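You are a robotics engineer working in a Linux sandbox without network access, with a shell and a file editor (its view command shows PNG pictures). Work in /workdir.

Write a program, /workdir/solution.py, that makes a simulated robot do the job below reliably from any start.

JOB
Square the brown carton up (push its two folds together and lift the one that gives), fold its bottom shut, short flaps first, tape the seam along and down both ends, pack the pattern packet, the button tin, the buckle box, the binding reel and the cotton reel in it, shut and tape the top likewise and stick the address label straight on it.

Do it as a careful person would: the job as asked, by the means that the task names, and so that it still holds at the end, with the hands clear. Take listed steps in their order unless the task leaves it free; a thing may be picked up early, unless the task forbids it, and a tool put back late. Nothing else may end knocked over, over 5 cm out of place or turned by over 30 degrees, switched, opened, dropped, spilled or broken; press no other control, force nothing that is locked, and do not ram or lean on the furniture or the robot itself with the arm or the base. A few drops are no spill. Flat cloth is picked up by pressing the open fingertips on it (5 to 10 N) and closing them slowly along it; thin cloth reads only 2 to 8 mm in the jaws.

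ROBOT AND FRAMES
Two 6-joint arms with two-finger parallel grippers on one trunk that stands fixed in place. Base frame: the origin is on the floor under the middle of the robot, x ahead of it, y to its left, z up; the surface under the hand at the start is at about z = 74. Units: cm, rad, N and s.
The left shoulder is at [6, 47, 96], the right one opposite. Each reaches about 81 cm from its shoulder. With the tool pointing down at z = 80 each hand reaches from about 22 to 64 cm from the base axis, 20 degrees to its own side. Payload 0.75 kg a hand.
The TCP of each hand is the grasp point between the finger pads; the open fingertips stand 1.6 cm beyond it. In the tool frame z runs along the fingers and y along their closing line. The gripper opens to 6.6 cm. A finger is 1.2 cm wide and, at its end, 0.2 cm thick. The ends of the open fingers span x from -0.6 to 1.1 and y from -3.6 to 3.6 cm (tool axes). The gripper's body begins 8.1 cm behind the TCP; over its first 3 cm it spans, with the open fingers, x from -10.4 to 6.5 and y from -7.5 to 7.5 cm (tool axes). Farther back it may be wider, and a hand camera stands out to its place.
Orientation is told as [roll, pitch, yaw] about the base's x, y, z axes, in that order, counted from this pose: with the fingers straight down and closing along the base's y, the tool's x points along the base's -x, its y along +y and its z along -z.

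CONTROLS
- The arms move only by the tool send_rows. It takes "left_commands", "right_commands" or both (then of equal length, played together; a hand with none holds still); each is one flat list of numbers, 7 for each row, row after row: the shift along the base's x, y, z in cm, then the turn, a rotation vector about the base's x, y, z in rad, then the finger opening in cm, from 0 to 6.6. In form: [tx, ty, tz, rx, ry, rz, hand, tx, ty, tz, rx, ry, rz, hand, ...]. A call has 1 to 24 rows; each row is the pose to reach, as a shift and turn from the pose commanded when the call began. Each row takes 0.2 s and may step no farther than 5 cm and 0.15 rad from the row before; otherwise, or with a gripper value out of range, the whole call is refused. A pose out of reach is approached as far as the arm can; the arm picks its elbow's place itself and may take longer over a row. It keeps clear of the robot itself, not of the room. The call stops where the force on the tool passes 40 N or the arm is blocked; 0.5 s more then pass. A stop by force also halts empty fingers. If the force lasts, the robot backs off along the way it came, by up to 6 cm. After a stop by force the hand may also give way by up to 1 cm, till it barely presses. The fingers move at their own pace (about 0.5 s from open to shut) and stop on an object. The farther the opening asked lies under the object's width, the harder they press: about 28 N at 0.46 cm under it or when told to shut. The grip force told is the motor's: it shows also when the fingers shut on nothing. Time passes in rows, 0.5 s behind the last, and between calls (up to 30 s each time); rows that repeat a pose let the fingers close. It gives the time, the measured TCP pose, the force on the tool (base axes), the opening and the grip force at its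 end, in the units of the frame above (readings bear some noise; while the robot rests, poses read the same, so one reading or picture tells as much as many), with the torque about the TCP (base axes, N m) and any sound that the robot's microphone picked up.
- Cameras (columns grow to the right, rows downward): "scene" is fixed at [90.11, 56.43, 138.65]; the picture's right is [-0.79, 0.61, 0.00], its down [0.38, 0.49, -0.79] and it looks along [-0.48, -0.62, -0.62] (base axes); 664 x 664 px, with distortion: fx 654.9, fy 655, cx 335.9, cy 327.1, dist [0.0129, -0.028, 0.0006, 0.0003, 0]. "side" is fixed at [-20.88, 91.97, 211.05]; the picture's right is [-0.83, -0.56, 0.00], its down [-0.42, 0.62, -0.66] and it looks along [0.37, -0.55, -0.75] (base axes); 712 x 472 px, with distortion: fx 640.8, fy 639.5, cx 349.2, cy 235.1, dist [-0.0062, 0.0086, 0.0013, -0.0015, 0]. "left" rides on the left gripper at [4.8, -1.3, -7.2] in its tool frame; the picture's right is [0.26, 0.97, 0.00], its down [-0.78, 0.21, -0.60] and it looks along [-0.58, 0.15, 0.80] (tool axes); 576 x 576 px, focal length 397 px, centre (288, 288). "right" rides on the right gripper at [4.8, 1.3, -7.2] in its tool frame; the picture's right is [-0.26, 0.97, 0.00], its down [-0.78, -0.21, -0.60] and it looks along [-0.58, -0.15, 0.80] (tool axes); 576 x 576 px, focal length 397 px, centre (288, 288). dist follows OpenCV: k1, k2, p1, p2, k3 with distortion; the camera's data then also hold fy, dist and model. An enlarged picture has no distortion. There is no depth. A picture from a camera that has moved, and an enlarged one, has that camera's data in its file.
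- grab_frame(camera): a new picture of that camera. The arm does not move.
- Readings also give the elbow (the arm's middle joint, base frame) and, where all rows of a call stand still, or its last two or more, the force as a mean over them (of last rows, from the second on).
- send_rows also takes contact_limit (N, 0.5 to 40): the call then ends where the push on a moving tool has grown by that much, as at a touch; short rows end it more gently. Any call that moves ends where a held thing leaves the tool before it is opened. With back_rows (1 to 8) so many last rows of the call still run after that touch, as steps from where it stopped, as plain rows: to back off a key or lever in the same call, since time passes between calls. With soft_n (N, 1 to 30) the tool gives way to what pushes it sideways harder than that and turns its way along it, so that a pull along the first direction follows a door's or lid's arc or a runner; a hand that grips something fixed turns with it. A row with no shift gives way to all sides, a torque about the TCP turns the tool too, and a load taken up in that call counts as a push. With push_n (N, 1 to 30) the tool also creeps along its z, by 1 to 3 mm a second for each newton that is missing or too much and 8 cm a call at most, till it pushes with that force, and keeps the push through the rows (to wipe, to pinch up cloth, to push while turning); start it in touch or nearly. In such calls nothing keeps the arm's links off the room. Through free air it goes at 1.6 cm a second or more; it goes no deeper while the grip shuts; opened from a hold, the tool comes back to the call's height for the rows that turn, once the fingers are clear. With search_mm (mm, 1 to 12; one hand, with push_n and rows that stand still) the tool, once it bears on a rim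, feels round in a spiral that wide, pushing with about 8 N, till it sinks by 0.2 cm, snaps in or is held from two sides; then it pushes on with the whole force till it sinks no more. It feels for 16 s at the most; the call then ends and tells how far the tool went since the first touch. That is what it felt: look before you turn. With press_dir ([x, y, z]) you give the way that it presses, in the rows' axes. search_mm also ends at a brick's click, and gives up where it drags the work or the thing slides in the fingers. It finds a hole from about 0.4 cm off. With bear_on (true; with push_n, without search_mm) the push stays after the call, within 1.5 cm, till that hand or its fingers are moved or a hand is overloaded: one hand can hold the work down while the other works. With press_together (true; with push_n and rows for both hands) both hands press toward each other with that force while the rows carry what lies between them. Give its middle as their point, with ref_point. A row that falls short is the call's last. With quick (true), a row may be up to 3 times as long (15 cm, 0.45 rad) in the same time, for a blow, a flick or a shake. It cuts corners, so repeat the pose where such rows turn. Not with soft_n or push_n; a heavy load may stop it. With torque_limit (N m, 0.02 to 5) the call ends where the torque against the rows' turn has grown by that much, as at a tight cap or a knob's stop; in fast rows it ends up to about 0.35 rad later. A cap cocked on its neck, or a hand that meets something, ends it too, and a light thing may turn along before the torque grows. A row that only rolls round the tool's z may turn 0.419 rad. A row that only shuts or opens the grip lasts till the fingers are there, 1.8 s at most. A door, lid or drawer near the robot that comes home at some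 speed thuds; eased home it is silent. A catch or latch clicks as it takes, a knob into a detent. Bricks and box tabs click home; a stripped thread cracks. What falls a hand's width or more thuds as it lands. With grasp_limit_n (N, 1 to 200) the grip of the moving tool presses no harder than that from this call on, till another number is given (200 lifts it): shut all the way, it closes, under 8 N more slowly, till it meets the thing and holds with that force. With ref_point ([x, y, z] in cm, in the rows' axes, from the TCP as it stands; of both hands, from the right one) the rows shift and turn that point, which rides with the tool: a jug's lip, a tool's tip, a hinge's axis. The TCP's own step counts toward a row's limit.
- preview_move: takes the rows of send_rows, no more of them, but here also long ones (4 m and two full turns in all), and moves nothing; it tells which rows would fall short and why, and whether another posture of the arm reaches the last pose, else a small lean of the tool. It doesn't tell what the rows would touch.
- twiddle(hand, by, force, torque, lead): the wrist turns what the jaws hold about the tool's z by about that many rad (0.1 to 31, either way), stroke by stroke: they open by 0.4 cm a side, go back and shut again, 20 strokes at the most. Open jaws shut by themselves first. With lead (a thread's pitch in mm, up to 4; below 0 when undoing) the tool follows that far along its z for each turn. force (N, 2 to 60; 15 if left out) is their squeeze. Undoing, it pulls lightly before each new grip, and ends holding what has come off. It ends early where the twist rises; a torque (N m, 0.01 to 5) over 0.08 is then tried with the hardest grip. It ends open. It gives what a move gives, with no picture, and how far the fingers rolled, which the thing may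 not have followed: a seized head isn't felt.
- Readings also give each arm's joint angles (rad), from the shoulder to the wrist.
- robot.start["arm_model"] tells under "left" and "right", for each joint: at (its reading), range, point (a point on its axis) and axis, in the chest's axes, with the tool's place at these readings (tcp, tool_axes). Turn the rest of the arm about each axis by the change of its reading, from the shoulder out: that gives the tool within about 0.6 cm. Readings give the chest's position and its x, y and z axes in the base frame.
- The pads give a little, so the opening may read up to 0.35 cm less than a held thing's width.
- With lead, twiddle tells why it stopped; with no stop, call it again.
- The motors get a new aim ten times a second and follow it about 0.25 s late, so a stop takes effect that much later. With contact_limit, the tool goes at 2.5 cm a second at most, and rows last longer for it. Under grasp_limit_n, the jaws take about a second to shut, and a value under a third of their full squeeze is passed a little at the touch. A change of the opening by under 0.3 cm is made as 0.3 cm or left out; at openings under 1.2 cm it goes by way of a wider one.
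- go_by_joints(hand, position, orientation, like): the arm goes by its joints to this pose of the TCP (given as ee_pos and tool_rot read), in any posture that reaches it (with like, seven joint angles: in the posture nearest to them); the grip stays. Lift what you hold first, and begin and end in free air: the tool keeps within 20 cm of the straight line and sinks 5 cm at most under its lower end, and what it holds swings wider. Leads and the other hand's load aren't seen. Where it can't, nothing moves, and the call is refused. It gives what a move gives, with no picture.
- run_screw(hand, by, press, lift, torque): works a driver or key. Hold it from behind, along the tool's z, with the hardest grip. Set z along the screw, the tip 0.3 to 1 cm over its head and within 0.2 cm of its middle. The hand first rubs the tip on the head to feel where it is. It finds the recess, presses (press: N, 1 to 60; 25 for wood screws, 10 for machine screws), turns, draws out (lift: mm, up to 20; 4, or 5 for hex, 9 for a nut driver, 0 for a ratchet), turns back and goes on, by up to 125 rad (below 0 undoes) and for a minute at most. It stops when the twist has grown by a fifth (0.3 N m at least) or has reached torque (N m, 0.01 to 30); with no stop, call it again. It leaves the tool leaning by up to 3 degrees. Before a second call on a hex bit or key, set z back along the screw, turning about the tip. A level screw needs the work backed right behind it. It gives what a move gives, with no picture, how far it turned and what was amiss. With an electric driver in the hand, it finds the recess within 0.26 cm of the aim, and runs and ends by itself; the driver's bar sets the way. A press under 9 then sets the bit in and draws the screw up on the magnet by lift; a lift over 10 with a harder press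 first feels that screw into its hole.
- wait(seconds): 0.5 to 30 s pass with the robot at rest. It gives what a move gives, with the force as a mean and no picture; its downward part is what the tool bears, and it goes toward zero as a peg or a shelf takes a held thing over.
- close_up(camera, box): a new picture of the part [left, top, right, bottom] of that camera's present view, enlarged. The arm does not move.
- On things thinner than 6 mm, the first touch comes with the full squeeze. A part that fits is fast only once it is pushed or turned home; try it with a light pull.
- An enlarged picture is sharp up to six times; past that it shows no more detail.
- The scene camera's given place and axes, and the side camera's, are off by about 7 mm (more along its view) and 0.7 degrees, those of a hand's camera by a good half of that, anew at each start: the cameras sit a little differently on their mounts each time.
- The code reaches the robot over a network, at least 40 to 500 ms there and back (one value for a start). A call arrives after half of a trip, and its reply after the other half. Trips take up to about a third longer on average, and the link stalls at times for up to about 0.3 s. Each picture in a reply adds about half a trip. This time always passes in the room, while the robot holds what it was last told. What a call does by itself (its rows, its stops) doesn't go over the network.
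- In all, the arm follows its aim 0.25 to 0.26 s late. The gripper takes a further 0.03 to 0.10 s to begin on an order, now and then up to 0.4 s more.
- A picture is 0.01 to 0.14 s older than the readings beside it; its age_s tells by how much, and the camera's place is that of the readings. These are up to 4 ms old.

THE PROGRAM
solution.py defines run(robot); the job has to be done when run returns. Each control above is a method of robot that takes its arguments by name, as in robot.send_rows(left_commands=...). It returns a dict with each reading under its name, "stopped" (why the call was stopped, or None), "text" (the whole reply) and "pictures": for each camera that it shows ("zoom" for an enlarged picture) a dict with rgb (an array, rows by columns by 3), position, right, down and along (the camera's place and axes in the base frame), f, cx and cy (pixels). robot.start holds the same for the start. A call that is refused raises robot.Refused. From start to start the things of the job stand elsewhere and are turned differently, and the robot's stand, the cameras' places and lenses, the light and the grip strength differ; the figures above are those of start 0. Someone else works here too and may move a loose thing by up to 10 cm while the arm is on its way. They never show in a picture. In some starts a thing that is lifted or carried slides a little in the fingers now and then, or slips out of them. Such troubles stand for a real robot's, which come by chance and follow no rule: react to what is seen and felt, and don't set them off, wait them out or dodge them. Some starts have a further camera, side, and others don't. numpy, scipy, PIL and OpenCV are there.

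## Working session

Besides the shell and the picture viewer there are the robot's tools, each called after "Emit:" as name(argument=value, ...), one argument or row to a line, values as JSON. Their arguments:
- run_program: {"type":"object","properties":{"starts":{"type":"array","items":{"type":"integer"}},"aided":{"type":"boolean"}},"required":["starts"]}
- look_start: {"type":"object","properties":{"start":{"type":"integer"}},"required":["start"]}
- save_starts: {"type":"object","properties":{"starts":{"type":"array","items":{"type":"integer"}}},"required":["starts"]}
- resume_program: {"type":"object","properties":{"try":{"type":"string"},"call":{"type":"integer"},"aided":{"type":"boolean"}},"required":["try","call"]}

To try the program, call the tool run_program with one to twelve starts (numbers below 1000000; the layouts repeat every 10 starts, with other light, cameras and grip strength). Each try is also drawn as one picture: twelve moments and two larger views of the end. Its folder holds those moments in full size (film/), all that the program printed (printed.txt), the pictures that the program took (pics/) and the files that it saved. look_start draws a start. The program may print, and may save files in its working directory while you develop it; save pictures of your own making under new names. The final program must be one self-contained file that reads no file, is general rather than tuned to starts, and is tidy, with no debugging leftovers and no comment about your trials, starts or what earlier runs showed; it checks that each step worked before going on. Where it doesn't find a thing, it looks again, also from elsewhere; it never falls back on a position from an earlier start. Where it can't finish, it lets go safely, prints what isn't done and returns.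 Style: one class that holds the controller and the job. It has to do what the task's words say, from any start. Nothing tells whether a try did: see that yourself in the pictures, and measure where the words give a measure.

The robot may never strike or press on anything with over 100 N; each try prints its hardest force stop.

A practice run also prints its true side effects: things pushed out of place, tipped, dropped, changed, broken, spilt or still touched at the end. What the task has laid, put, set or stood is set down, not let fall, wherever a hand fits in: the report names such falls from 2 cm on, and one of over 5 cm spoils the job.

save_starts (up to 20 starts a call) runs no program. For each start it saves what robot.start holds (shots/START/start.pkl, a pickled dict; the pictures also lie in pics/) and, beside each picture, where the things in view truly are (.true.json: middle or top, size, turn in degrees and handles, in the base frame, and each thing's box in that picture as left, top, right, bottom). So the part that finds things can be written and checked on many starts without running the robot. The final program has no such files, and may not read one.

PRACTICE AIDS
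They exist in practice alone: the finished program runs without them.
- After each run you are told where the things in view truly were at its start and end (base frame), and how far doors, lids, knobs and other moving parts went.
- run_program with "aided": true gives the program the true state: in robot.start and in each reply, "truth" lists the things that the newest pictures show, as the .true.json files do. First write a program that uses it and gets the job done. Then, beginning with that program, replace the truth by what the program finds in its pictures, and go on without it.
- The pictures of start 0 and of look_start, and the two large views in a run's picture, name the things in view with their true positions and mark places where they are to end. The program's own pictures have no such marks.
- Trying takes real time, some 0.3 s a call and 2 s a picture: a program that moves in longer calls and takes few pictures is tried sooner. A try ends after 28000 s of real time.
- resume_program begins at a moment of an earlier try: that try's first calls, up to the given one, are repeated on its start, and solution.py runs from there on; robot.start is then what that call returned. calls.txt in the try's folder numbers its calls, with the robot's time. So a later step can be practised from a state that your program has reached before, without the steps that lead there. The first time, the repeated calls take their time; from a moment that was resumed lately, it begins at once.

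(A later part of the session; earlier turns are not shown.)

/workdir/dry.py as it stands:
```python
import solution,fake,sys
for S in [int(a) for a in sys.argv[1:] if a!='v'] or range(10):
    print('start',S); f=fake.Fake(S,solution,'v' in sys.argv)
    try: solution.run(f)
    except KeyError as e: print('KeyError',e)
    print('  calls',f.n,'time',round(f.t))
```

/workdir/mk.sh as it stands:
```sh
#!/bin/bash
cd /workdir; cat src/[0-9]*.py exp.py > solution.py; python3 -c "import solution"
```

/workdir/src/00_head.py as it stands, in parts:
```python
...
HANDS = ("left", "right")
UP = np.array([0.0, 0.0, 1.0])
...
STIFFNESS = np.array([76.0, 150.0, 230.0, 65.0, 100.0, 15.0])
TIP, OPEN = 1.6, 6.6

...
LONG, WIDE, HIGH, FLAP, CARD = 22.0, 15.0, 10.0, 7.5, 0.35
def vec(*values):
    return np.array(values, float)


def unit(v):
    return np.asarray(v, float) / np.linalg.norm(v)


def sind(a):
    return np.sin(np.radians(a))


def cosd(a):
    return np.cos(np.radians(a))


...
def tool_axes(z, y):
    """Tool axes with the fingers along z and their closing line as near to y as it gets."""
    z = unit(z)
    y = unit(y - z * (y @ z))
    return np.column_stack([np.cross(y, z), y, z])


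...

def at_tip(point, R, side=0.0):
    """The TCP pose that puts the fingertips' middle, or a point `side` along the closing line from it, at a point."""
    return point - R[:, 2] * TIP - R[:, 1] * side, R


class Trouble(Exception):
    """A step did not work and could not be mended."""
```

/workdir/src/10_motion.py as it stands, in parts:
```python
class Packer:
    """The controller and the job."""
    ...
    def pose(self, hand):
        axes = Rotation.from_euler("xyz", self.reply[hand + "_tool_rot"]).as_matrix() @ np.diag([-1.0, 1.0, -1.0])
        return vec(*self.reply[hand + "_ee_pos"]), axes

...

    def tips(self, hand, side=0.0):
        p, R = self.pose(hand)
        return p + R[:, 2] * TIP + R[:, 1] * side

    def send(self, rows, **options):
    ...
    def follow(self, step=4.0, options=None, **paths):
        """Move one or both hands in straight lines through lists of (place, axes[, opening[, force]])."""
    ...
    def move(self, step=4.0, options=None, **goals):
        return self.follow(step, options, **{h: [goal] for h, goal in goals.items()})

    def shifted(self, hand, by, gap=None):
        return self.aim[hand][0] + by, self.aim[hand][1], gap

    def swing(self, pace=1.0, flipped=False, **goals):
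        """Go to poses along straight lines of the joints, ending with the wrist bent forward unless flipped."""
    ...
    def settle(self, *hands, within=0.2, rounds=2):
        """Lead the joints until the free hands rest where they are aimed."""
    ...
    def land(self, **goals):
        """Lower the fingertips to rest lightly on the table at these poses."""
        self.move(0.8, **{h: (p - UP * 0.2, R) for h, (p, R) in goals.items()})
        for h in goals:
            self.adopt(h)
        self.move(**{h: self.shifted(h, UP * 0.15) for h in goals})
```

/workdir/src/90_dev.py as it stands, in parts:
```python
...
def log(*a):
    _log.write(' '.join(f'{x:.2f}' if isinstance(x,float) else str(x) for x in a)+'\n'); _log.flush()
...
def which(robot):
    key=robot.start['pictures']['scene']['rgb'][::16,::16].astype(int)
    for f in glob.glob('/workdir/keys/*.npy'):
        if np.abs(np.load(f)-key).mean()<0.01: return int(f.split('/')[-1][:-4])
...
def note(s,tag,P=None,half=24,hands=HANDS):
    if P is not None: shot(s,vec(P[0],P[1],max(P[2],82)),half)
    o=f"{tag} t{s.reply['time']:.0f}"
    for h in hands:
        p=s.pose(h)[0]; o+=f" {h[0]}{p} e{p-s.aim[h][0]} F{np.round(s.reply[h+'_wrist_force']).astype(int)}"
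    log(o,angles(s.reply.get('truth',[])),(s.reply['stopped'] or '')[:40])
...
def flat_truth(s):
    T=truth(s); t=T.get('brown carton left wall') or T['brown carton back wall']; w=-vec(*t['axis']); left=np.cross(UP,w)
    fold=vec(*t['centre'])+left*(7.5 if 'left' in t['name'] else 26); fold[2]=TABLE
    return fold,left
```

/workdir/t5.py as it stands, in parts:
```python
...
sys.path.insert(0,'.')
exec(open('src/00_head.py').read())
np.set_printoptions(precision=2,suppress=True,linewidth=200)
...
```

Emit:
run_program(
  starts=[15,25,35],
  aided=true,
)

```text
start 15: the program ran to its end; ended at 74 s after 52 calls; force stops 0; side effects: none; picture: runs/018_start15/film.png
truly, at the start (base frame, cm): brown carton middle [37.2, 15.5, 74.2], turned -90.0 degrees; pattern packet middle [43.7, 44.4, 75.9], turned 98.0 degrees; brown carton inside top [32.7, 15.5, 81.8], turned -90.0 degrees; button tin middle [53.2, 40.4, 76.1], turned 94.0 degrees; buckle box middle [52.6, 49.4, 76.0], turned 86.0 degrees; binding reel middle [61.7, 41.0, 76.0], turned 94.0 degrees; cotton reel middle [61.2, 50.0, 77.4], turned 94.0 degrees; address label middle [51.3, -39.7, 82.4], turned -91.0 degrees; brown carton back wall middle [37.1, 0.5, 75.1], turned to 178.0 degrees (shut 90.0, open 0.0); brown carton back bottom flap middle [28.2, 0.5, 75.1], turned to 0.0 degrees (shut 90.0, open 0.0); brown carton back top flap middle [46.0, 0.4, 75.1], turned to 0.0 degrees (shut 90.0, open 0.0); brown carton front bottom flap middle [28.3, 15.5, 74.2], turned to 0.0 degrees (shut 90.0, open 0.0); brown carton left wall middle [37.2, 19.0, 74.8], turned to 2.0 degrees (shut 90.0, open 0.0); brown carton front top flap middle [46.1, 15.4, 74.2], turned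 to 0.0 degrees (shut 90.0, open 0.0); brown carton left bottom flap middle [28.7, 19.0, 74.8], turned to 0.0 degrees (shut 90.0, open 0.0); brown carton left top flap middle [45.7, 18.9, 74.8], turned to 0.0 degrees (shut 90.0, open 0.0)
truly, at the end (base frame, cm): brown carton middle [36.2, 18.5, 74.2], turned -94.0 degrees; pattern packet middle [43.7, 44.4, 75.9], turned 98.0 degrees; brown carton inside top [31.8, 18.8, 81.8], turned -94.0 degrees; button tin middle [53.2, 40.4, 76.1], turned 94.0 degrees; buckle box middle [52.6, 49.4, 76.0], turned 86.0 degrees; binding reel middle [61.7, 41.0, 76.0], turned 94.0 degrees; cotton reel middle [61.2, 50.0, 77.4], turned 94.0 degrees; address label middle [51.3, -39.7, 82.4], turned -91.0 degrees; brown carton left wall middle [36.5, 22.0, 74.8], turned to 2.0 degrees (shut 90.0, open 0.0); brown carton left bottom flap middle [28.0, 22.6, 74.8], turned to 0.0 degrees (shut 90.0, open 0.0); brown carton right top flap middle [43.4, -0.5, 74.4], turned to 0.0 degrees (shut 90.0, open 0.0); brown carton left top flap middle [44.9, 21.4, 74.8], turned to 0.0 degrees (shut 90.0, open 0.0); brown carton back wall middle [35.2, 3.6, 75.1], turned to 178.0 degrees (shut 90.0, open 0.0); brown carton right bottom flap middle [26.4, 0.7, 74.4], turned to -0.0 degrees (shut 90.0, open 0.0); brown carton back top flap middle [44.0, 2.9, 75.1], turned to 0.0 degrees (shut 90.0, open 0.0); brown carton front bottom flap middle [27.4, 19.2, 74.2], turned to 0.1 degrees (shut 90.0, open 0.0)
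truly, parts that move: brown carton back wall turns from 90 (shut) to 0 (open) degrees: 178 at the start, 164 to 178 on the way, 178 at the end; brown carton back bottom flap turns from 90 (shut) to 0 (open) degrees: 0 at the start, 0 to 0 on the way, 0 at the end; brown carton back top flap turns from 90 (shut) to 0 (open) degrees: 0 at the start, 0 to 0 on the way, 0 at the end; brown carton front bottom flap turns from 90 (shut) to 0 (open) degrees: 0 at the start, 0 to 0.1 on the way, 0.1 at the end; brown carton left wall turns from 90 (shut) to 0 (open) degrees: 2 at the start, 2 to 16 on the way, 2 at the end; brown carton front top flap turns from 90 (shut) to 0 (open) degrees: 0 at the start, 0 to 0.1 on the way, 0.1 at the end; brown carton left bottom flap turns from 90 (shut) to 0 (open) degrees: 0 at the start, 0 to 0 on the way, 0 at the end; brown carton left top flap turns from 90 (shut) to 0 (open) degrees: 0 at the start, 0 to 0 on the way, 0 at the end

start 25: the program ran to its end; ended at 125 s after 66 calls; force stops 0; side effects: kit carton right is still touched; kit carton back is still touched; picture: runs/018_start25/film.png
truly, at the start (base frame, cm): brown carton middle [37.2, 15.5, 74.2], turned -90.0 degrees; pattern packet middle [43.7, 44.4, 75.9], turned 98.0 degrees; brown carton inside top [32.7, 15.5, 81.8], turned -90.0 degrees; button tin middle [53.1, 40.5, 76.1], turned 94.0 degrees; buckle box middle [52.6, 49.5, 76.0], turned 86.0 degrees; binding reel middle [61.7, 41.0, 76.0], turned 94.0 degrees; cotton reel middle [61.2, 50.0, 77.4], turned 94.0 degrees; address label middle [51.3, -39.7, 82.4], turned -91.0 degrees; brown carton back wall middle [37.1, 0.5, 75.1], turned to 178.0 degrees (shut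 90.0, open 0.0); brown carton back bottom flap middle [28.2, 0.6, 75.1], turned to 0.0 degrees (shut 90.0, open 0.0); brown carton back top flap middle [46.0, 0.4, 75.1], turned to 0.0 degrees (shut 90.0, open 0.0); brown carton front bottom flap middle [28.3, 15.5, 74.2], turned to 0.0 degrees (shut 90.0, open 0.0); brown carton left wall middle [37.2, 19.0, 74.8], turned to 2.0 degrees (shut 90.0, open 0.0); brown carton front top flap middle [46.1, 15.4, 74.2], turned to 0.0 degrees (shut 90.0, open 0.0); brown carton left bottom flap middle [28.7, 19.1, 74.8], turned to 0.0 degrees (shut 90.0, open 0.0); brown carton left top flap middle [45.7, 18.9, 74.8], turned to 0.0 degrees (shut 90.0, open 0.0)
truly, at the end (base frame, cm): brown carton middle [35.0, 16.3, 76.3], turned -89.0 degrees; pattern packet middle [43.7, 44.4, 75.9], turned 98.0 degrees; brown carton inside top [30.8, 17.5, 84.1], turned -89.0 degrees; button tin middle [53.1, 40.5, 76.1], turned 94.0 degrees; buckle box middle [52.6, 49.5, 76.0], turned 86.0 degrees; binding reel middle [61.7, 41.0, 76.0], turned 94.0 degrees; cotton reel middle [61.2, 50.0, 77.4], turned 94.0 degrees; address label middle [51.3, -39.7, 82.4], turned -91.0 degrees; brown carton right wall middle [35.3, -1.9, 80.1], turned to 4.8 degrees (shut 90.0, open 0.0); brown carton back wall middle [35.2, 1.8, 80.5], turned to 175.2 degrees (shut 90.0, open 0.0); brown carton right bottom flap middle [26.8, -1.9, 80.3], turned to -0.0 degrees (shut 90.0, open 0.0); brown carton left wall middle [35.0, 19.9, 76.7], turned to 4.8 degrees (shut 90.0, open 0.0); brown carton left top flap middle [43.5, 20.0, 76.4], turned to -0.1 degrees (shut 90.0, open 0.0); brown carton back top flap middle [44.1, 1.9, 80.1], turned to 0.1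 degrees (shut 90.0, open 0.0); brown carton back bottom flap middle [26.4, 1.7, 80.8], turned to 0.1 degrees (shut 90.0, open 0.0); brown carton left bottom flap middle [26.5, 19.8, 77.0], turned to 0.0 degrees (shut 90.0, open 0.0)
truly, parts that move: brown carton back wall turns from 90 (shut) to 0 (open) degrees: 178 at the start, 162.3 to 178 on the way, 175.2 at the end; brown carton back bottom flap turns from 90 (shut) to 0 (open) degrees: 0 at the start, 0 to 0.1 on the way, 0.1 at the end; brown carton back top flap turns from 90 (shut) to 0 (open) degrees: 0 at the start, 0 to 0.1 on the way, 0.1 at the end; brown carton front bottom flap turns from 90 (shut) to 0 (open) degrees: 0 at the start, 0 to 0.2 on the way, 0.2 at the end; brown carton left wall turns from 90 (shut) to 0 (open) degrees: 2 at the start, 2 to 17.8 on the way, 4.8 at the end; brown carton front top flap turns from 90 (shut) to 0 (open) degrees: 0 at the start, 0 to 0.6 on the way, 0.6 at the end; brown carton left bottom flap turns from 90 (shut) to 0 (open) degrees: 0 at the start, 0 to 0 on the way, 0 at the end; brown carton left top flap turns from 90 (shut) to 0 (open) degrees: 0 at the start, -0.1 to 0 on the way, -0.1 at the end

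start 35: the program ran to its end; ended at 106 s after 63 calls; force stops 0; side effects: none; picture: runs/018_start35/film.png
truly, at the start (base frame, cm): brown carton middle [37.2, 15.5, 74.2], turned -90.0 degrees; pattern packet middle [43.7, 44.4, 75.9], turned 98.0 degrees; brown carton inside top [32.7, 15.5, 81.8], turned -90.0 degrees; button tin middle [53.2, 40.4, 76.1], turned 94.0 degrees; buckle box middle [52.6, 49.4, 76.0], turned 86.0 degrees; binding reel middle [61.7, 41.0, 76.0], turned 94.0 degrees; cotton reel middle [61.2, 50.0, 77.4], turned 94.0 degrees; address label middle [51.3, -39.7, 82.4], turned -91.0 degrees; brown carton back bottom flap middle [28.2, 0.5, 75.1], turned to 0.0 degrees (shut 90.0, open 0.0); brown carton back wall middle [37.1, 0.5, 75.1], turned to 178.0 degrees (shut 90.0, open 0.0); brown carton back top flap middle [46.0, 0.4, 75.1], turned to 0.0 degrees (shut 90.0, open 0.0); brown carton front bottom flap middle [28.3, 15.5, 74.2], turned to 0.0 degrees (shut 90.0, open 0.0); brown carton left bottom flap middle [28.7, 19.0, 74.8], turned to 0.0 degrees (shut 90.0, open 0.0); brown carton left wall middle [37.2, 19.0, 74.8], turned to 2.0 degrees (shut 90.0, open 0.0); brown carton front top flap middle [46.1, 15.4, 74.2], turned to 0.0 degrees (shut 90.0, open 0.0); brown carton left top flap middle [45.7, 18.9, 74.8], turned to 0.0 degrees (shut 90.0, open 0.0)
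truly, at the end (base frame, cm): brown carton middle [36.4, 16.8, 74.2], turned -91.0 degrees; pattern packet middle [43.7, 44.4, 75.9], turned 98.0 degrees; brown carton inside top [32.0, 16.9, 81.8], turned -91.0 degrees; button tin middle [53.2, 40.4, 76.1], turned 94.0 degrees; buckle box middle [52.6, 49.4, 76.0], turned 86.0 degrees; binding reel middle [61.7, 41.0, 76.0], turned 94.0 degrees; cotton reel middle [61.2, 50.0, 77.4], turned 94.0 degrees; address label middle [51.3, -39.7, 82.4], turned -91.0 degrees; brown carton left wall middle [36.5, 20.3, 74.8], turned to 2.0 degrees (shut 90.0, open 0.0); brown carton right wall middle [36.0, -1.7, 74.4], turned to 2.0 degrees (shut 90.0, open 0.0); brown carton left bottom flap middle [28.0, 20.5, 74.8], turned to 0.0 degrees (shut 90.0, open 0.0); brown carton right bottom flap middle [27.5, -1.5, 74.4], turned to -0.1 degrees (shut 90.0, open 0.0); brown carton back wall middle [36.1, 1.8, 75.1], turned to 178.0 degrees (shut 90.0, open 0.0); brown carton left top flap middle [45.0, 20.1, 74.8], turned to 0.0 degrees (shut 90.0, open 0.0); brown carton right top flap middle [44.5, -1.9, 74.5], turned to 0.4 degrees (shut 90.0, open 0.0); brown carton front bottom flap middle [27.6, 17.0, 74.2], turned to 0.0 degrees (shut 90.0, open 0.0)
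truly, parts that move: brown carton back bottom flap turns from 90 (shut) to 0 (open) degrees: 0 at the start, 0 to 0.1 on the way, 0.1 at the end; brown carton back wall turns from 90 (shut) to 0 (open) degrees: 178 at the start, 164.1 to 178 on the way, 178 at the end; brown carton back top flap turns from 90 (shut) to 0 (open) degrees: 0 at the start, 0 to 0.1 on the way, 0 at the end; brown carton front bottom flap turns from 90 (shut) to 0 (open) degrees: 0 at the start, 0 to 0 on the way, 0 at the end; brown carton left bottom flap turns from 90 (shut) to 0 (open) degrees: 0 at the start, 0 to 0 on the way, 0 at the end; brown carton left wall turns from 90 (shut) to 0 (open) degrees: 2 at the start, 2 to 15.9 on the way, 2 at the end; brown carton front top flap turns from 90 (shut) to 0 (open) degrees: 0 at the start, 0 to 0.4 on the way, 0.4 at the end; brown carton left top flap turns from 90 (shut) to 0 (open) degrees: 0 at the start, 0 to 0 on the way, 0 at the end
```

```bash
cd /workdir && for s in 15 25 35; do cut -c1-200 runs/017_start$s/log.txt | sed 's/B\[.*T\[[^]]*\]//; s/e\[[^]]*\]//g; s/C=\[[^]]*\]//; s/  */ /g' | grep -v '^down\|^seek'; done
```

```text
cut: runs/017_start15/log.txt: No such file or directory
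cut: runs/017_start25/log.txt: No such file or directory
cut: runs/017_start35/log.txt: No such file or directory
```

```bash
cd /workdir && cat > lg.sh <<'E'
#!/bin/bash
# logs of the newest run
n=$(ls runs | tail -1 | cut -d_ -f1); for d in runs/${n}_*; do echo "# $d"; sed 's/  */ /g; s/\[ /[/g; s/ \]/]/g' $d/log.txt; grep -A8 Traceback $d/printed.txt; done
E
chmod +x lg.sh; ./lg.sh | sed 's/B\[.*T\[[^]]*\]//; s/ e\[[^]]*\]//g; s/C=\[[^]]*\]//' | grep -v '^down\|^seek'
```

```text
# runs/018_start15
start 15
V (('f', 0), ('f', 0))
span 39.24 [36.9 29.2 74.1] [37. -10.1 74.5]
F10 t13 l[36.4 29. 75.8] F[-2 8 2] r[35.9 -9.8 79.4] F[0 -5 -4] th=2   y-91 t5 
F15 t17 l[36.3 28.9 75.8] F[-3 14 1] r[36. -9.8 79.4] F[-1 -12 -4] th=2   y-91 t4 
F20 t23 l[36.4 29. 75.8] F[-2 18 1] r[36. -9.6 79.5] F[1 -14 -5] th=2   y-91 t4 
F26 t28 l[36.4 29. 75.8] F[-1 24 -1] r[35.9 -9.7 79.5] F[-1 -22 -4] th=2   y-92 t4 
V (('f', 0), ('f', 14))
span 39.09 [37.2 30.1 74.1] [37. -9. 74.5]
F10 t45 l[36.7 29.9 75.8] F[-3 8 1] r[36.1 -9.2 79.5] F[2 -3 -5] th=2   y-92 t5 
F15 t50 l[36.6 29.8 75.8] F[-2 14 1] r[35.9 -9.2 79.4] F[0 -11 -4] th=2   y-93 t5 
F20 t55 l[36.6 29.8 75.8] F[-1 16 -1] r[35.9 -8.9 79.7] F[-1 -16 -4] th=16   y-92 t0 
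V (('f', 0), ('f', 24))
span 39.11 [36.9 30.8 74.1] [35.9 -8.3 74.3]
F10 t70 l[36.5 30.6 75.8] F[-2 9 2] r[35.2 -8.7 79.4] F[3 -2 -4] th=5   y-94 t4 
# runs/018_start25
start 25
V (('f', 0), ('V', 18))
span 38.28 [36.9 29. 74.1] [36.7 -9.3 74.4]
F10 t17 l[36.5 28.9 75.7] F[-4 10 1] r[35.8 -6.5 80.2] F[4 -4 -4] th=2   y-91 t5 
F15 t23 l[36.6 28.9 75.7] F[-4 14 2] r[35.6 -6.5 80.1] F[1 -10 -5] th=2   y-92 t5 
F20 t29 l[36.5 28.8 75.7] F[-2 18 1] r[35.6 -6.5 80.1] F[-1 -16 -4] th=2   y-92 t5 
F26 t36 l[36.6 28.8 75.7] F[0 23 -1] r[35.5 -6.5 80.2] F[-1 -22 -5] th=2   y-92 t5 
V (('e', 0), ('V', 14))
span 37.76 [37.3 29.2 74.1] [36.4 -8.5 74.4]
F10 t59 l[37.3 29.2 75.7] F[5 6 3] r[35.2 -5.5 79.9] F[0 -4 -5] th=2   y-93 t5 
F15 t65 l[37.3 29.1 75.7] F[2 11 -1] r[35.1 -5.5 79.9] F[-1 -11 -4] th=2   y-93 t5 
F20 t72 l[37.1 29. 75.7] F[4 16 1] r[35.2 -5.6 80.] F[0 -15 -4] th=2   y-93 t5 
F26 t78 l[37.1 29. 75.6] F[3 21 1] r[35.1 -5.5 80.] F[0 -21 -4] th=2   y-93 t5 
V (('e', 0), ('e', 22))
span 38.17 [36.9 30. 74.] [36.2 -8.2 74.4]
F10 t100 l[36.9 29.9 75.6] F[5 7 4] r[35.5 -8.5 79.6] F[4 -1 -5] th=2   y-92 t6 
F15 t106 l[36.9 29.9 75.6] F[3 12 2] r[35.1 -8.5 79.5] F[1 -11 -6] th=2   y-93 t5 
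F20 t112 l[36.7 29.8 75.6] F[4 17 3] r[35.3 -8.5 79.7] F[2 -12 -5] th=2   y-93 t6 
F26 t119 l[36.5 29.5 75.7] F[0 20 -2] r[35.4 -8.3 80.] F[-1 -21 -3] th=18   y-92 t0 
# runs/018_start35
start 35
V (('e', 0), ('e', 10))
span 38.27 [36.9 28.8 74.] [36.9 -9.4 74.4]
F10 t14 l[36.9 28.8 75.7] F[6 6 2] r[36. -9.4 79.4] F[4 -1 -5] th=2   y-91 t5 
F15 t19 l[36.8 28.8 75.7] F[5 12 2] r[35.7 -9.4 79.3] F[0 -10 -5] th=2   y-92 t5 
F20 t25 l[36.5 28.6 75.6] F[4 15 -1] r[35.6 -9.4 79.4] F[0 -15 -4] th=2   y-92 t5 
F26 t31 l[36.4 28.6 75.6] F[2 20 -1] r[35.8 -9.4 79.5] F[0 -20 -4] th=2   y-91 t5 
V (('f', 0), ('f', 34))
span 39.21 [36.4 29.6 74.1] [36.5 -9.6 74.3]
F10 t51 l[36.1 29.4 75.7] F[0 7 -1] r[35.6 -10.2 79.3] F[4 -2 -6] th=2   y-91 t5 
F15 t57 l[36. 29.5 75.7] F[-1 13 -1] r[35.4 -10.1 79.4] F[3 -9 -5] th=2   y-91 t5 
F20 t62 l[35.2 26.6 75.9] F[-2 2 -2] r[33.4 -7.8 80.1] F[1 1 -4] th=2   y-90 t0 
F26 t68 l[35. 25.8 76.] F[-1 2 -4] r[32.9 -6.8 80.6] F[1 0 -5] th=2   y-89 t0 
V (('e', 0), ('f', 24))
span 38.83 [35.6 28.8 74.] [35.6 -10. 74.2]
F10 t89 l[35.4 28.6 75.7] F[5 5 -1] r[34.6 -10.4 79.3] F[4 -3 -5] th=2   y-92 t5 
F15 t95 l[35.1 28.5 75.7] F[0 10 -1] r[34.5 -10.5 79.3] F[2 -9 -5] th=2   y-92 t5 
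F20 t101 l[35. 28.4 75.7] F[1 14 -3] r[34.3 -10.2 79.3] F[0 -13 -4] th=16   y-92 t0 
```

```bash
cd /workdir
python3 - <<'E'
p='src/00_head.py'; s=open(p).read()
a=s.index('def at_tip'); b=s.index('class Trouble')
s=s[:a]+'''def at_tip(point, R, edge=0.0, side=0.0):
    """The TCP pose that puts the fingertips' middle at a point, or a spot beside it along the tool's x and y."""
    return point - R @ vec(edge, side, TIP), R


'''+s[b:]
s=s.replace("TIP, OPEN = 1.6, 6.6","TIP, EDGE, OPEN = 1.6, 0.6, 6.6")
open(p,'w').write(s)
p='src/10_motion.py'; s=open(p).read()
s=s.replace('''    def tips(self, hand, side=0.0):
        p, R = self.pose(hand)
        return p + R[:, 2] * TIP + R[:, 1] * side
''','''    def tips(self, hand, edge=0.0, side=0.0):
        p, R = self.pose(hand)
        return p + R @ vec(edge, side, TIP)
''')
s=s.replace('''        self.move(**{h: self.shifted(h, UP * 0.15) for h in goals})
''','')
open(p,'w').write(s)
E
cat > src/30_square.py <<'E'
    # ---------------------------------------------------------------- squaring the carton

    @staticmethod
    def leaning(inward, lean, cube_inward=True):
        """Tool axes: fingers down, their tips leaning toward `inward`, closing across that direction."""
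        z = inward * sind(lean) - UP * cosd(lean)
        return tool_axes(z, np.cross(inward, UP) * (-1 if cube_inward else 1))

    def drag(self, fold, left, by):
        """Slide the flat carton to the left, or to the right, with the fingertips of one hand on top of it."""
        hand, way = ("right", left) if by > 0 else ("left", -left)
        R = self.leaning(way, 15)
        spot = fold - left * (20 if by > 0 else 12) + UP * 1.0
        self.swing(**{hand: (*at_tip(spot + UP * 6, R, -EDGE), OPEN)})
        self.move(1.5, **{hand: at_tip(spot + UP * 0.3, R, -EDGE)})
        force = way * 3 - UP * 6
        self.follow(1.0, **{hand: [(*at_tip(spot, R, -EDGE), OPEN, -UP * 6), (*at_tip(spot + left * by, R, -EDGE), OPEN, force)]})
        self.move(**{hand: at_tip(spot + left * by + UP * 7, R, -EDGE)})

    def square_up(self, fold, left, over=140):
        """Push the folds together and lift the right one. `fold` is the left one's middle, `left` points to it from the other."""
        stop, lifter = self.leaning(-left, 19), self.leaning(left, 22)
        near, far = fold + left * 2.0, fold - left * (LONG + WIDE + 2.2)
        self.swing(left=(*at_tip(near + UP * 9, stop, -EDGE), 4), right=(*at_tip(far + UP * 9, lifter, -EDGE), 4))
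        self.move(left=at_tip(near + UP * 2, stop, -EDGE), right=at_tip(far + UP * 2, lifter, -EDGE))
        self.settle(*HANDS)
        self.land(left=at_tip(near, stop, -EDGE), right=at_tip(far, lifter, -EDGE))
        self.note("down")
        apart = (self.tips("left", EDGE) - self.tips("right", EDGE)) @ left
        self.move(0.6, right=self.shifted("right", left * (apart - LONG - WIDE + 1.2) - UP * 0.1))
        self.note("seek")
        near, far = self.tips("left", -EDGE), self.tips("right", EDGE)
        log(self.tips("left", EDGE), far)

        def stage(angle, force, press=0.0):
            moved = -left * WIDE * (1 - cosd(min(angle, 80)))
            a = near + moved + UP * np.interp(angle, [15, 30], [0, 0.2])
            b = far + moved + left * WIDE * (1 - cosd(angle)) + UP * WIDE * (sind(angle) - sind(2))
            along = unit(b - a) * force
            return ((*at_tip(a, self.leaning(-left, max(19, angle - 42)), -EDGE), 4, along - UP * 2 * (angle < 15)),
                    (*at_tip(b, self.leaning(left, np.interp(angle, [2, 15, 90], [22, 25, 32])), EDGE), 4, -along - UP * press))

        def both(stages, step=4.0):
            poses = [stage(*s) for s in stages]
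            return self.follow(step, left=[p[0] for p in poses], right=[p[1] for p in poses])

        both([(2, 8), (2, 14), (5, 16), (8, 18), (11, 20), (14, 21), (17, 21)], 1.5)
        self.note("lifted")
        both([(a, np.interp(a, [17, 38], [20, 5])) for a in range(20, 42, 3)])
        self.note("41")
        both([(a, 4, np.interp(a, [55, 80], [0, 5])) for a in range(44, 85, 4)])
        self.note("84", fold - left * 22)
        p, R = self.aim["left"]
        self.follow(left=[(p + left * 2 + UP * 6, R), (p + left * 12 + UP * 18, R)])
        self.note("left off")
        self.follow(right=[stage(a, 1.5, 5)[1] for a in range(88, over + 1, 4)])
        self.note("over", fold - left * 22)
        self.follow(right=[stage(a, 0, 3)[1] for a in range(over, 95, -4)])
        self.note("back")
        self.follow(1.0, right=[self.shifted("right", UP * 1.5 - left), self.shifted("right", UP * 3 - left * 6)])
        self.note("free", fold - left * 22)
E
cat > exp.py <<'E'
def run(robot):
    S=which(robot); log('start',S); s=Packer(robot)
    fold,left=flat_truth(s)
    s.drag(fold,left,{13:5,15:2,25:-1.5}[S]); s.note('dragged',fold-left*18,30)
    fold,left=flat_truth(s); s.square_up(fold,left,{13:124,15:140,25:156}[S])
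E
python3 -c "
exec(open('src/00_head.py').read())
def leaning(inward, lean, cube_inward=True):
        z = inward * sind(lean) - UP * cosd(lean)
        return tool_axes(z, np.cross(inward, UP) * (-1 if cube_inward else 1))
print(leaning(vec(0,1,0),20)[:,0])"
./mk.sh && python3 dry.py 13 15 25 2>&1 | tail -12
```

```text
[ 0.         -0.93969262 -0.34202014]
start 13
  calls 15 time 36
start 15
  call 1 drag:271  r: w59.8 room0.29 q4 1.10 jump0.13 q=[0.99, 0.93, 0.9, 0.16, 1.1, -0.63]
  calls 15 time 37
start 25
  call 5 square_up:281  r: w60.0 room0.35 q4 0.69 jump0.15 q=[0.7, 0.38, 1.87, 0.46, 0.69, -1.2]
  calls 15 time 39
```

```bash
cd /workdir && sed -i 's/(-1 if cube_inward else 1)/(1 if cube_inward else -1)/' src/30_square.py && ./mk.sh && python3 dry.py 13 15 25 2>&1 | tail -12
```

```text
start 13
  calls 15 time 35
start 15
  call 1 drag:271  r: w59.8 room0.25 q4 1.15 jump0.12 q=[1.0, 0.97, 0.8, 0.15, 1.15, 2.54]
  call 3 drag:274  r: w59.3 room0.03 q4 1.03 jump0.08 q=[1.03, 1.19, 0.62, 0.15, 1.14, 2.55]
  call 4 drag:275  r: w59.7 room0.08 q4 1.18 jump0.06 q=[1.02, 1.09, 0.54, 0.14, 1.29, 2.58]
  calls 15 time 36
start 25
  call 5 square_up:281  r: w60.0 room0.35 q4 0.70 jump0.10 q=[0.72, 0.39, 1.83, 0.44, 0.7, 1.99]
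  calls 15 time 37
```

Emit:
run_program(
  starts=[13,15,25],
  aided=true,
)

```text
start 13: the program ran to its end; ended at 34 s after 21 calls; force stops 1, the hardest at 41 N; side effects: none; picture: runs/019_start13/film.png
truly, at the start (base frame, cm): brown carton middle [43.0, 3.5, 74.2], turned -90.0 degrees; pattern packet middle [67.8, 29.9, 75.9], turned -129.0 degrees; brown carton inside top [38.5, 3.5, 81.8], turned -90.0 degrees; button tin middle [64.1, 39.5, 76.1], turned -133.0 degrees; buckle box middle [58.0, 32.9, 76.0], turned -141.0 degrees; binding reel middle [57.9, 45.4, 76.0], turned -133.0 degrees; cotton reel middle [51.7, 38.8, 77.4], turned -133.0 degrees; address label middle [47.5, -45.8, 82.4], turned -90.0 degrees; brown carton back bottom flap middle [34.1, -11.5, 75.1], turned to 0.0 degrees (shut 90.0, open 0.0); brown carton back wall middle [43.0, -11.5, 75.1], turned to 178.0 degrees (shut 90.0, open 0.0); brown carton front bottom flap middle [34.1, 3.5, 74.2], turned to 0.0 degrees (shut 90.0, open 0.0); brown carton left bottom flap middle [34.5, 7.0, 74.8], turned to 0.0 degrees (shut 90.0, open 0.0); brown carton left wall middle [43.0, 7.0, 74.8], turned to 2.0 degrees (shut 90.0, open 0.0); brown carton back top flap middle [51.9, -11.5, 75.1], turned to 0.0 degrees (shut 90.0, open 0.0); brown carton front top flap middle [51.9, 3.5, 74.2], turned to 0.0 degrees (shut 90.0, open 0.0); brown carton left top flap middle [51.5, 7.0, 74.8], turned to 0.0 degrees (shut 90.0, open 0.0)
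truly, at the end (base frame, cm): brown carton middle [44.3, 4.7, 74.2], turned -84.0 degrees; pattern packet middle [67.8, 29.9, 75.9], turned -129.0 degrees; brown carton inside top [39.9, 4.3, 81.8], turned -84.0 degrees; button tin middle [64.1, 39.5, 76.1], turned -133.0 degrees; buckle box middle [58.0, 32.9, 76.0], turned -141.0 degrees; binding reel middle [57.9, 45.4, 76.0], turned -133.0 degrees; cotton reel middle [51.7, 38.8, 77.4], turned -133.0 degrees; address label middle [47.5, -45.8, 82.4], turned -90.0 degrees; brown carton left wall middle [44.0, 8.2, 74.8], turned to 2.0 degrees (shut 90.0, open 0.0); brown carton left top flap middle [52.4, 9.0, 74.8], turned to 0.1 degrees (shut 90.0, open 0.0); brown carton left bottom flap middle [35.5, 7.4, 74.8], turned to -0.2 degrees (shut 90.0, open 0.0); brown carton front top flap middle [53.1, 5.6, 74.2], turned to 0.1 degrees (shut 90.0, open 0.0); brown carton front bottom flap middle [35.5, 3.9, 74.2], turned to 0.6 degrees (shut 90.0, open 0.0); red tape gun middle [44.7, -32.8, 77.8], turned 10.0 degrees; brown carton right wall middle [46.1, -13.7, 74.4], turned to 2.0 degrees (shut 90.0, open 0.0); brown carton right bottom flap middle [37.6, -14.5, 74.5], turned to 0.6 degrees (shut 90.0, open 0.0)
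truly, parts that move: brown carton back bottom flap turns from 90 (shut) to 0 (open) degrees: 0 at the start, -0.3 to 0 on the way, -0.3 at the end; brown carton back wall turns from 90 (shut) to 0 (open) degrees: 178 at the start, 177.7 to 178 on the way, 178 at the end; brown carton front bottom flap turns from 90 (shut) to 0 (open) degrees: 0 at the start, 0 to 0.6 on the way, 0.6 at the end; brown carton left bottom flap turns from 90 (shut) to 0 (open) degrees: 0 at the start, -0.2 to 0 on the way, -0.2 at the end; brown carton left wall turns from 90 (shut) to 0 (open) degrees: 2 at the start, 2 to 2.3 on the way, 2 at the end; brown carton back top flap turns from 90 (shut) to 0 (open) degrees: 0 at the start, 0 to 0.4 on the way, 0.4 at the end; brown carton front top flap turns from 90 (shut) to 0 (open) degrees: 0 at the start, 0 to 0.6 on the way, 0.1 at the end; brown carton left top flap turns from 90 (shut) to 0 (open) degrees: 0 at the start, -0.1 to 0.1 on the way, 0.1 at the end

start 15: the program ran to its end; ended at 36 s after 21 calls; force stops 0; side effects: none; picture: runs/019_start15/film.png
truly, at the start (base frame, cm): brown carton middle [37.2, 15.5, 74.2], turned -90.0 degrees; pattern packet middle [43.7, 44.4, 75.9], turned 98.0 degrees; brown carton inside top [32.7, 15.5, 81.8], turned -90.0 degrees; button tin middle [53.2, 40.4, 76.1], turned 94.0 degrees; buckle box middle [52.6, 49.4, 76.0], turned 86.0 degrees; binding reel middle [61.7, 41.0, 76.0], turned 94.0 degrees; cotton reel middle [61.2, 50.0, 77.4], turned 94.0 degrees; address label middle [51.3, -39.7, 82.4], turned -91.0 degrees; brown carton back wall middle [37.1, 0.5, 75.1], turned to 178.0 degrees (shut 90.0, open 0.0); brown carton back bottom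 flap middle [28.2, 0.5, 75.1], turned to 0.0 degrees (shut 90.0, open 0.0); brown carton back top flap middle [46.0, 0.4, 75.1], turned to 0.0 degrees (shut 90.0, open 0.0); brown carton front bottom flap middle [28.3, 15.5, 74.2], turned to 0.0 degrees (shut 90.0, open 0.0); brown carton left wall middle [37.2, 19.0, 74.8], turned to 2.0 degrees (shut 90.0, open 0.0); brown carton front top flap middle [46.1, 15.4, 74.2], turned to 0.0 degrees (shut 90.0, open 0.0); brown carton left bottom flap middle [28.7, 19.0, 74.8], turned to 0.0 degrees (shut 90.0, open 0.0); brown carton left top flap middle [45.7, 18.9, 74.8], turned to 0.0 degrees (shut 90.0, open 0.0)
truly, at the end (base frame, cm): brown carton middle [39.3, 15.4, 74.2], turned -98.0 degrees; pattern packet middle [43.7, 44.4, 75.9], turned 98.0 degrees; brown carton inside top [34.9, 16.0, 81.8], turned -98.0 degrees; button tin middle [53.2, 40.4, 76.1], turned 94.0 degrees; buckle box middle [52.6, 49.4, 76.0], turned 86.0 degrees; binding reel middle [61.7, 41.0, 76.0], turned 94.0 degrees; cotton reel middle [61.2, 50.0, 77.4], turned 94.0 degrees; address label middle [51.3, -39.7, 82.4], turned -91.0 degrees; brown carton left bottom flap middle [31.5, 20.8, 77.8], turned to 0.1 degrees (shut 90.0, open 0.0); brown carton right wall middle [36.9, -2.3, 77.4], turned to 25.5 degrees (shut 90.0, open 0.0); brown carton back wall middle [37.5, 2.0, 81.0], turned to 154.5 degrees (shut 90.0, open 0.0); brown carton left wall middle [39.9, 19.7, 77.8], turned to 25.5 degrees (shut 90.0, open 0.0); brown carton right top flap middle [45.3, -3.4, 77.4], turned to 0.1 degrees (shut 90.0, open 0.0); brown carton back top flap middle [46.3, 0.8, 81.0], turned to 0.1 degrees (shut 90.0, open 0.0); brown carton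 right bottom flap middle [28.5, -1.1, 77.4], turned to 0.0 degrees (shut 90.0, open 0.0); brown carton back bottom flap middle [28.7, 3.2, 81.0], turned to 0.0 degrees (shut 90.0, open 0.0)
truly, parts that move: brown carton back wall turns from 90 (shut) to 0 (open) degrees: 178 at the start, 96.9 to 178 on the way, 154.5 at the end; brown carton back bottom flap turns from 90 (shut) to 0 (open) degrees: 0 at the start, 0 to 0 on the way, 0 at the end; brown carton back top flap turns from 90 (shut) to 0 (open) degrees: 0 at the start, 0 to 0.1 on the way, 0.1 at the end; brown carton front bottom flap turns from 90 (shut) to 0 (open) degrees: 0 at the start, 0 to 1.2 on the way, 1.1 at the end; brown carton left wall turns from 90 (shut) to 0 (open) degrees: 2 at the start, 2 to 83.1 on the way, 25.5 at the end; brown carton front top flap turns from 90 (shut) to 0 (open) degrees: 0 at the start, 0 to 1.1 on the way, 1.1 at the end; brown carton left bottom flap turns from 90 (shut) to 0 (open) degrees: 0 at the start, 0 to 0.1 on the way, 0.1 at the end; brown carton left top flap turns from 90 (shut) to 0 (open) degrees: 0 at the start, 0 to 0.2 on the way, 0.2 at the end

start 25: the program ran to its end; ended at 45 s after 20 calls; force stops 0; side effects: none; picture: runs/019_start25/film.png
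truly, at the start (base frame, cm): brown carton middle [37.2, 15.5, 74.2], turned -90.0 degrees; pattern packet middle [43.7, 44.4, 75.9], turned 98.0 degrees; brown carton inside top [32.7, 15.5, 81.8], turned -90.0 degrees; button tin middle [53.1, 40.5, 76.1], turned 94.0 degrees; buckle box middle [52.6, 49.5, 76.0], turned 86.0 degrees; binding reel middle [61.7, 41.0, 76.0], turned 94.0 degrees; cotton reel middle [61.2, 50.0, 77.4], turned 94.0 degrees; address label middle [51.3, -39.7, 82.4], turned -91.0 degrees; brown carton back wall middle [37.1, 0.5, 75.1], turned to 178.0 degrees (shut 90.0, open 0.0); brown carton back bottom flap middle [28.2, 0.6, 75.1], turned to 0.0 degrees (shut 90.0, open 0.0); brown carton back top flap middle [46.0, 0.4, 75.1], turned to 0.0 degrees (shut 90.0, open 0.0); brown carton front bottom flap middle [28.3, 15.5, 74.2], turned to 0.0 degrees (shut 90.0, open 0.0); brown carton left wall middle [37.2, 19.0, 74.8], turned to 2.0 degrees (shut 90.0, open 0.0); brown carton front top flap middle [46.1, 15.4, 74.2], turned to 0.0 degrees (shut 90.0, open 0.0); brown carton left bottom flap middle [28.7, 19.1, 74.8], turned to 0.0 degrees (shut 90.0, open 0.0); brown carton left top flap middle [45.7, 18.9, 74.8], turned to 0.0 degrees (shut 90.0, open 0.0)
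truly, at the end (base frame, cm): brown carton middle [36.2, 14.3, 74.2], turned -91.0 degrees; pattern packet middle [43.7, 44.4, 75.9], turned 98.0 degrees; brown carton inside top [31.7, 14.4, 81.8], turned -91.0 degrees; button tin middle [53.1, 40.5, 76.1], turned 94.0 degrees; buckle box middle [52.6, 49.5, 76.0], turned 86.0 degrees; binding reel middle [61.7, 41.0, 76.0], turned 94.0 degrees; cotton reel middle [61.2, 50.0, 77.4], turned 94.0 degrees; address label middle [51.3, -39.7, 82.4], turned -91.0 degrees; brown carton left wall middle [36.2, 18.1, 76.3], turned to 13.3 degrees (shut 90.0, open 0.0); brown carton right wall middle [35.9, -4.0, 75.9], turned to 13.3 degrees (shut 90.0, open 0.0); brown carton back wall middle [36.0, -0.2, 78.0], turned to 166.7 degrees (shut 90.0, open 0.0); brown carton left bottom flap middle [27.7, 18.2, 76.3], turned to 0.1 degrees (shut 90.0, open 0.0); brown carton left top flap middle [44.7, 18.0, 76.3], turned to 0.1 degrees (shut 90.0, open 0.0); brown carton right top flap middle [44.4, -4.1, 75.9], turned to 0.2 degrees (shut 90.0, open 0.0); brown carton back top flap middle [44.9, -0.4, 78.0], turned to 0.0 degrees (shut 90.0, open 0.0); brown carton right bottom flap middle [27.4, -3.9, 76.0], turned to 0.9 degrees (shut 90.0, open 0.0)
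truly, parts that move: brown carton back wall turns from 90 (shut) to 0 (open) degrees: 178 at the start, 96.6 to 178 on the way, 166.7 at the end; brown carton back bottom flap turns from 90 (shut) to 0 (open) degrees: 0 at the start, 0 to 0 on the way, -0 at the end; brown carton back top flap turns from 90 (shut) to 0 (open) degrees: 0 at the start, 0 to 0 on the way, 0 at the end; brown carton front bottom flap turns from 90 (shut) to 0 (open) degrees: 0 at the start, 0 to 0.1 on the way, 0.1 at the end; brown carton left wall turns from 90 (shut) to 0 (open) degrees: 2 at the start, 2 to 83.5 on the way, 13.3 at the end; brown carton front top flap turns from 90 (shut) to 0 (open) degrees: 0 at the start, 0 to 0.8 on the way, 0.8 at the end; brown carton left bottom flap turns from 90 (shut) to 0 (open) degrees: 0 at the start, 0 to 0.1 on the way, 0.1 at the end; brown carton left top flap turns from 90 (shut) to 0 (open) degrees: 0 at the start, 0 to 0.1 on the way, 0.1 at the end
```

```bash
cd /workdir && ./lg.sh | sed 's/ B\[.*T\[[^]]*\]//'
```

```text
# runs/019_start13
start 13
dragged t8 l[34.1 24.2 106.6] e[0. 0. 0.] F[-1 1 -2] r[42.3 -0.9 81.8] e[-0.7 -0.5 -1.9] F[0 0 -3] th=2 C=[43.8, 7.5, 74.2] y-91 t0 
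down t16 l[43.9 20.7 75.5] e[0. 0. 0.] F[-4 1 4] r[43.4 -20.8 76.] e[0. 0. 0.] F[-4 -3 15] th=2 C=[43.8, 7.5, 74.2] y-91 t0 
seek t18 l[43.9 20.7 75.5] e[0. 0. 0.] F[-3 2 6] r[43.8 -19.1 76.1] e[0.3 -1.8 0.1] F[-6 -10 3] th=2 C=[44.2, 8.4, 74.2] y-88 t0 
[43.9 19.7 74.2] [43.9 -18. 74.8]
lifted t20 l[43.6 20.6 75.5] e[-0.3 0.5 -0.] F[0 23 -3] r[43. -19.1 79.2] e[-0.8 0.1 -0.7] F[6 -16 -3] th=2 C=[43.8, 8.2, 75.1] y-88 t5 
41 t22 l[43.9 18.7 75.5] e[0. 1.7 -0.2] F[-8 14 1] r[43.6 -20.2 84.4] e[-0.3 -0.9 -0.9] F[1 -8 -3] th=2 C=[44.2, 6.5, 76.7] y-88 t13 
84 t25 l[46.9 14.3 75.4] e[3.2 5.3 -0.2] F[-6 34 14] r[45.3 -23.3 89.] e[1.4 -5. -1.3] F[-7 -30 8] th=2 C=[47.0, 2.4, 78.3] y-90 t20 
 !! stops so far: 1, the hardest at 41 N | stopped in row 5 (left hand): the force on the tool passed its limit at 41 N (the readings are from after the stop); the commanded pose is now the measured one
left off t27 l[43.4 17.2 77.3] e[0. 0. 0.] F[-5 4 2] r[44.6 -21.6 89.2] e[0.8 -3.3 -1.1] F[2 2 -1] th=2 C=[44.2, 4.8, 76.2] y-85 t7 stopped in row 5 (left hand): the force 
over t29 l[43.4 17.2 77.3] e[0. -0. -0.] F[-4 3 4] r[44.9 -12.5 86.4] e[0.9 -4.2 -1.4] F[-6 -6 2] th=2 C=[44.3, 4.7, 74.2] y-84 t0 
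back t32 l[43.4 17.2 77.3] e[0.1 -0. -0.] F[-4 2 3] r[45.3 -18.9 89.1] e[1.4 -3.7 -1.2] F[8 4 -2] th=2 C=[44.3, 4.7, 74.2] y-84 t0 
free t34 l[43.4 17.2 77.3] e[0.1 -0.1 -0.] F[-4 2 3] r[45.7 -24.8 92.9] e[1.9 -3.6 -0.3] F[8 4 -2] th=2 C=[44.3, 4.7, 74.2] y-84 t0 
# runs/019_start15
start 15
dragged t8 l[36.2 42.5 104.4] e[0. 0. -0.] F[1 0 1] r[36.5 8.1 81.8] e[-0.6 -0.6 -1.9] F[-1 0 -4] th=2 C=[37.7, 17.0, 74.2] y-90 t0 
down t15 l[37.7 29.9 75.9] e[0. 0. 0.] F[-1 0 12] r[37.4 -11.4 75.5] e[0. 0. 0.] F[0 0 5] th=2 C=[37.7, 17.0, 74.2] y-90 t0 
seek t17 l[37.7 29.9 75.8] e[0. 0. -0.] F[-1 1 12] r[37.6 -10. 75.6] e[0.2 -1.8 0.2] F[-6 -12 3] th=2 C=[37.5, 17.4, 74.2] y-92 t0 
[37.7 28.8 74.5] [37.7 -8.9 74.3]
lifted t19 l[37.3 29.8 75.8] e[-0.3 0.5 -0.] F[0 21 -2] r[36.7 -9.4 79.5] e[-0.9 0.7 0.2] F[6 -10 -1] th=17 C=[37.5, 17.3, 74.2] y-91 t0 
41 t21 l[37.2 26.7 76.2] e[-0.4 0.4 0.2] F[-5 9 2] r[37. -10.2 84.4] e[-0.7 -0.1 -0.3] F[4 -1 -3] th=39 C=[37.5, 14.0, 74.4] y-91 t1 
84 t24 l[37.9 18.5 76.2] e[0.3 0.3 0.3] F[2 4 2] r[37.4 -9.7 89.8] e[-0.3 -0.5 0.1] F[-4 -8 7] th=83 C=[37.6, 5.3, 74.6] y-90 t2 
left off t26 l[37.2 30.2 93.2] e[-0.5 -0. -0.7] F[-1 0 -5] r[36.9 -9.3 89.2] e[-0.8 -0.1 -0.5] F[1 0 2] th=26 C=[38.9, 15.6, 75.4] y-95 t6 
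over t30 l[37.2 30.2 93.4] e[-0.4 -0. -0.6] F[1 0 -4] r[37. 2.9 83.] e[-0.8 -1. -1.4] F[-6 -9 1] th=26 C=[39.3, 15.4, 74.2] y-98 t0 
back t33 l[37.3 30.2 93.5] e[-0.4 -0. -0.5] F[0 1 -3] r[37.3 -6.2 88.8] e[-0.4 -0.2 -0.9] F[7 7 -2] th=26 C=[39.3, 15.4, 74.2] y-98 t0 
free t35 l[37.3 30.2 93.5] e[-0.4 -0. -0.5] F[1 0 -4] r[37.5 -11.9 92.8] e[-0.1 0.1 0.1] F[6 6 -1] th=26 C=[39.3, 15.4, 74.2] y-98 t0 
# runs/019_start25
start 25
dragged t9 l[36.5 13.3 82.3] e[-0.7 0.5 -1.4] F[0 -1 -4] r[35.1 0.4 98.3] e[0. -0. 0.3] F[-5 -8 -2] th=2 C=[37.2, 14.7, 74.2] y-90 t0 
down t18 l[37.2 27.8 75.8] e[0. 0. 0.] F[-5 2 18] r[37.1 -13.7 75.4] e[0. 0. 0.] F[0 1 3] th=2 C=[37.2, 14.7, 74.2] y-90 t0 
seek t20 l[37.2 27.8 75.8] e[0. 0. 0.] F[-5 3 16] r[37.4 -12.2 75.5] e[0.2 -1.9 0.2] F[-6 -12 3] th=2 C=[37.2, 15.2, 74.2] y-91 t0 
[37.2 26.7 74.5] [37.4 -11.1 74.2]
lifted t22 l[37. 27.6 75.9] e[-0.2 0.5 0.] F[-2 21 0] r[36.4 -11.7 79.7] e[-1. 0.7 0.4] F[8 -10 0] th=18 C=[37.1, 15.0, 74.2] y-91 t0 
41 t25 l[37. 24.5 76.2] e[-0.2 0.4 0.2] F[-5 8 1] r[36.7 -12.5 84.5] e[-0.7 -0.1 -0.2] F[3 -1 -3] th=38 C=[37.1, 11.8, 74.5] y-91 t1 
84 t28 l[37.6 16.2 76.2] e[0.4 0.2 0.3] F[2 4 2] r[37. -11.9 89.9] e[-0.3 -0.5 0.2] F[-4 -7 6] th=84 C=[37.2, 3.0, 74.6] y-90 t2 
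left off t31 l[36.8 27.9 93.1] e[-0.4 -0.1 -0.8] F[-1 0 -5] r[36.5 -11.6 89.3] e[-0.9 -0.2 -0.4] F[0 -2 1] th=25 C=[36.4, 13.0, 74.2] y-92 t0 
over t36 l[36.9 27.9 93.3] e[-0.3 -0.1 -0.6] F[1 -2 -4] r[36.6 2.7 79.6] e[-0.8 -1.2 -1.2] F[-6 -8 2] th=13 C=[36.2, 14.3, 74.2] y-91 t0 
back t41 l[37. 27.9 93.4] e[-0.3 -0.1 -0.5] F[2 0 -4] r[36.9 -8.5 88.9] e[-0.5 -0.2 -0.8] F[7 6 -2] th=13 C=[36.2, 14.3, 74.2] y-91 t0 
free t44 l[37. 27.9 93.4] e[-0.2 -0.1 -0.5] F[1 -1 -3] r[37.3 -14.2 92.8] e[-0.1 0.1 0.1] F[7 5 0] th=13 C=[36.2, 14.3, 74.2] y-91 t0 
```

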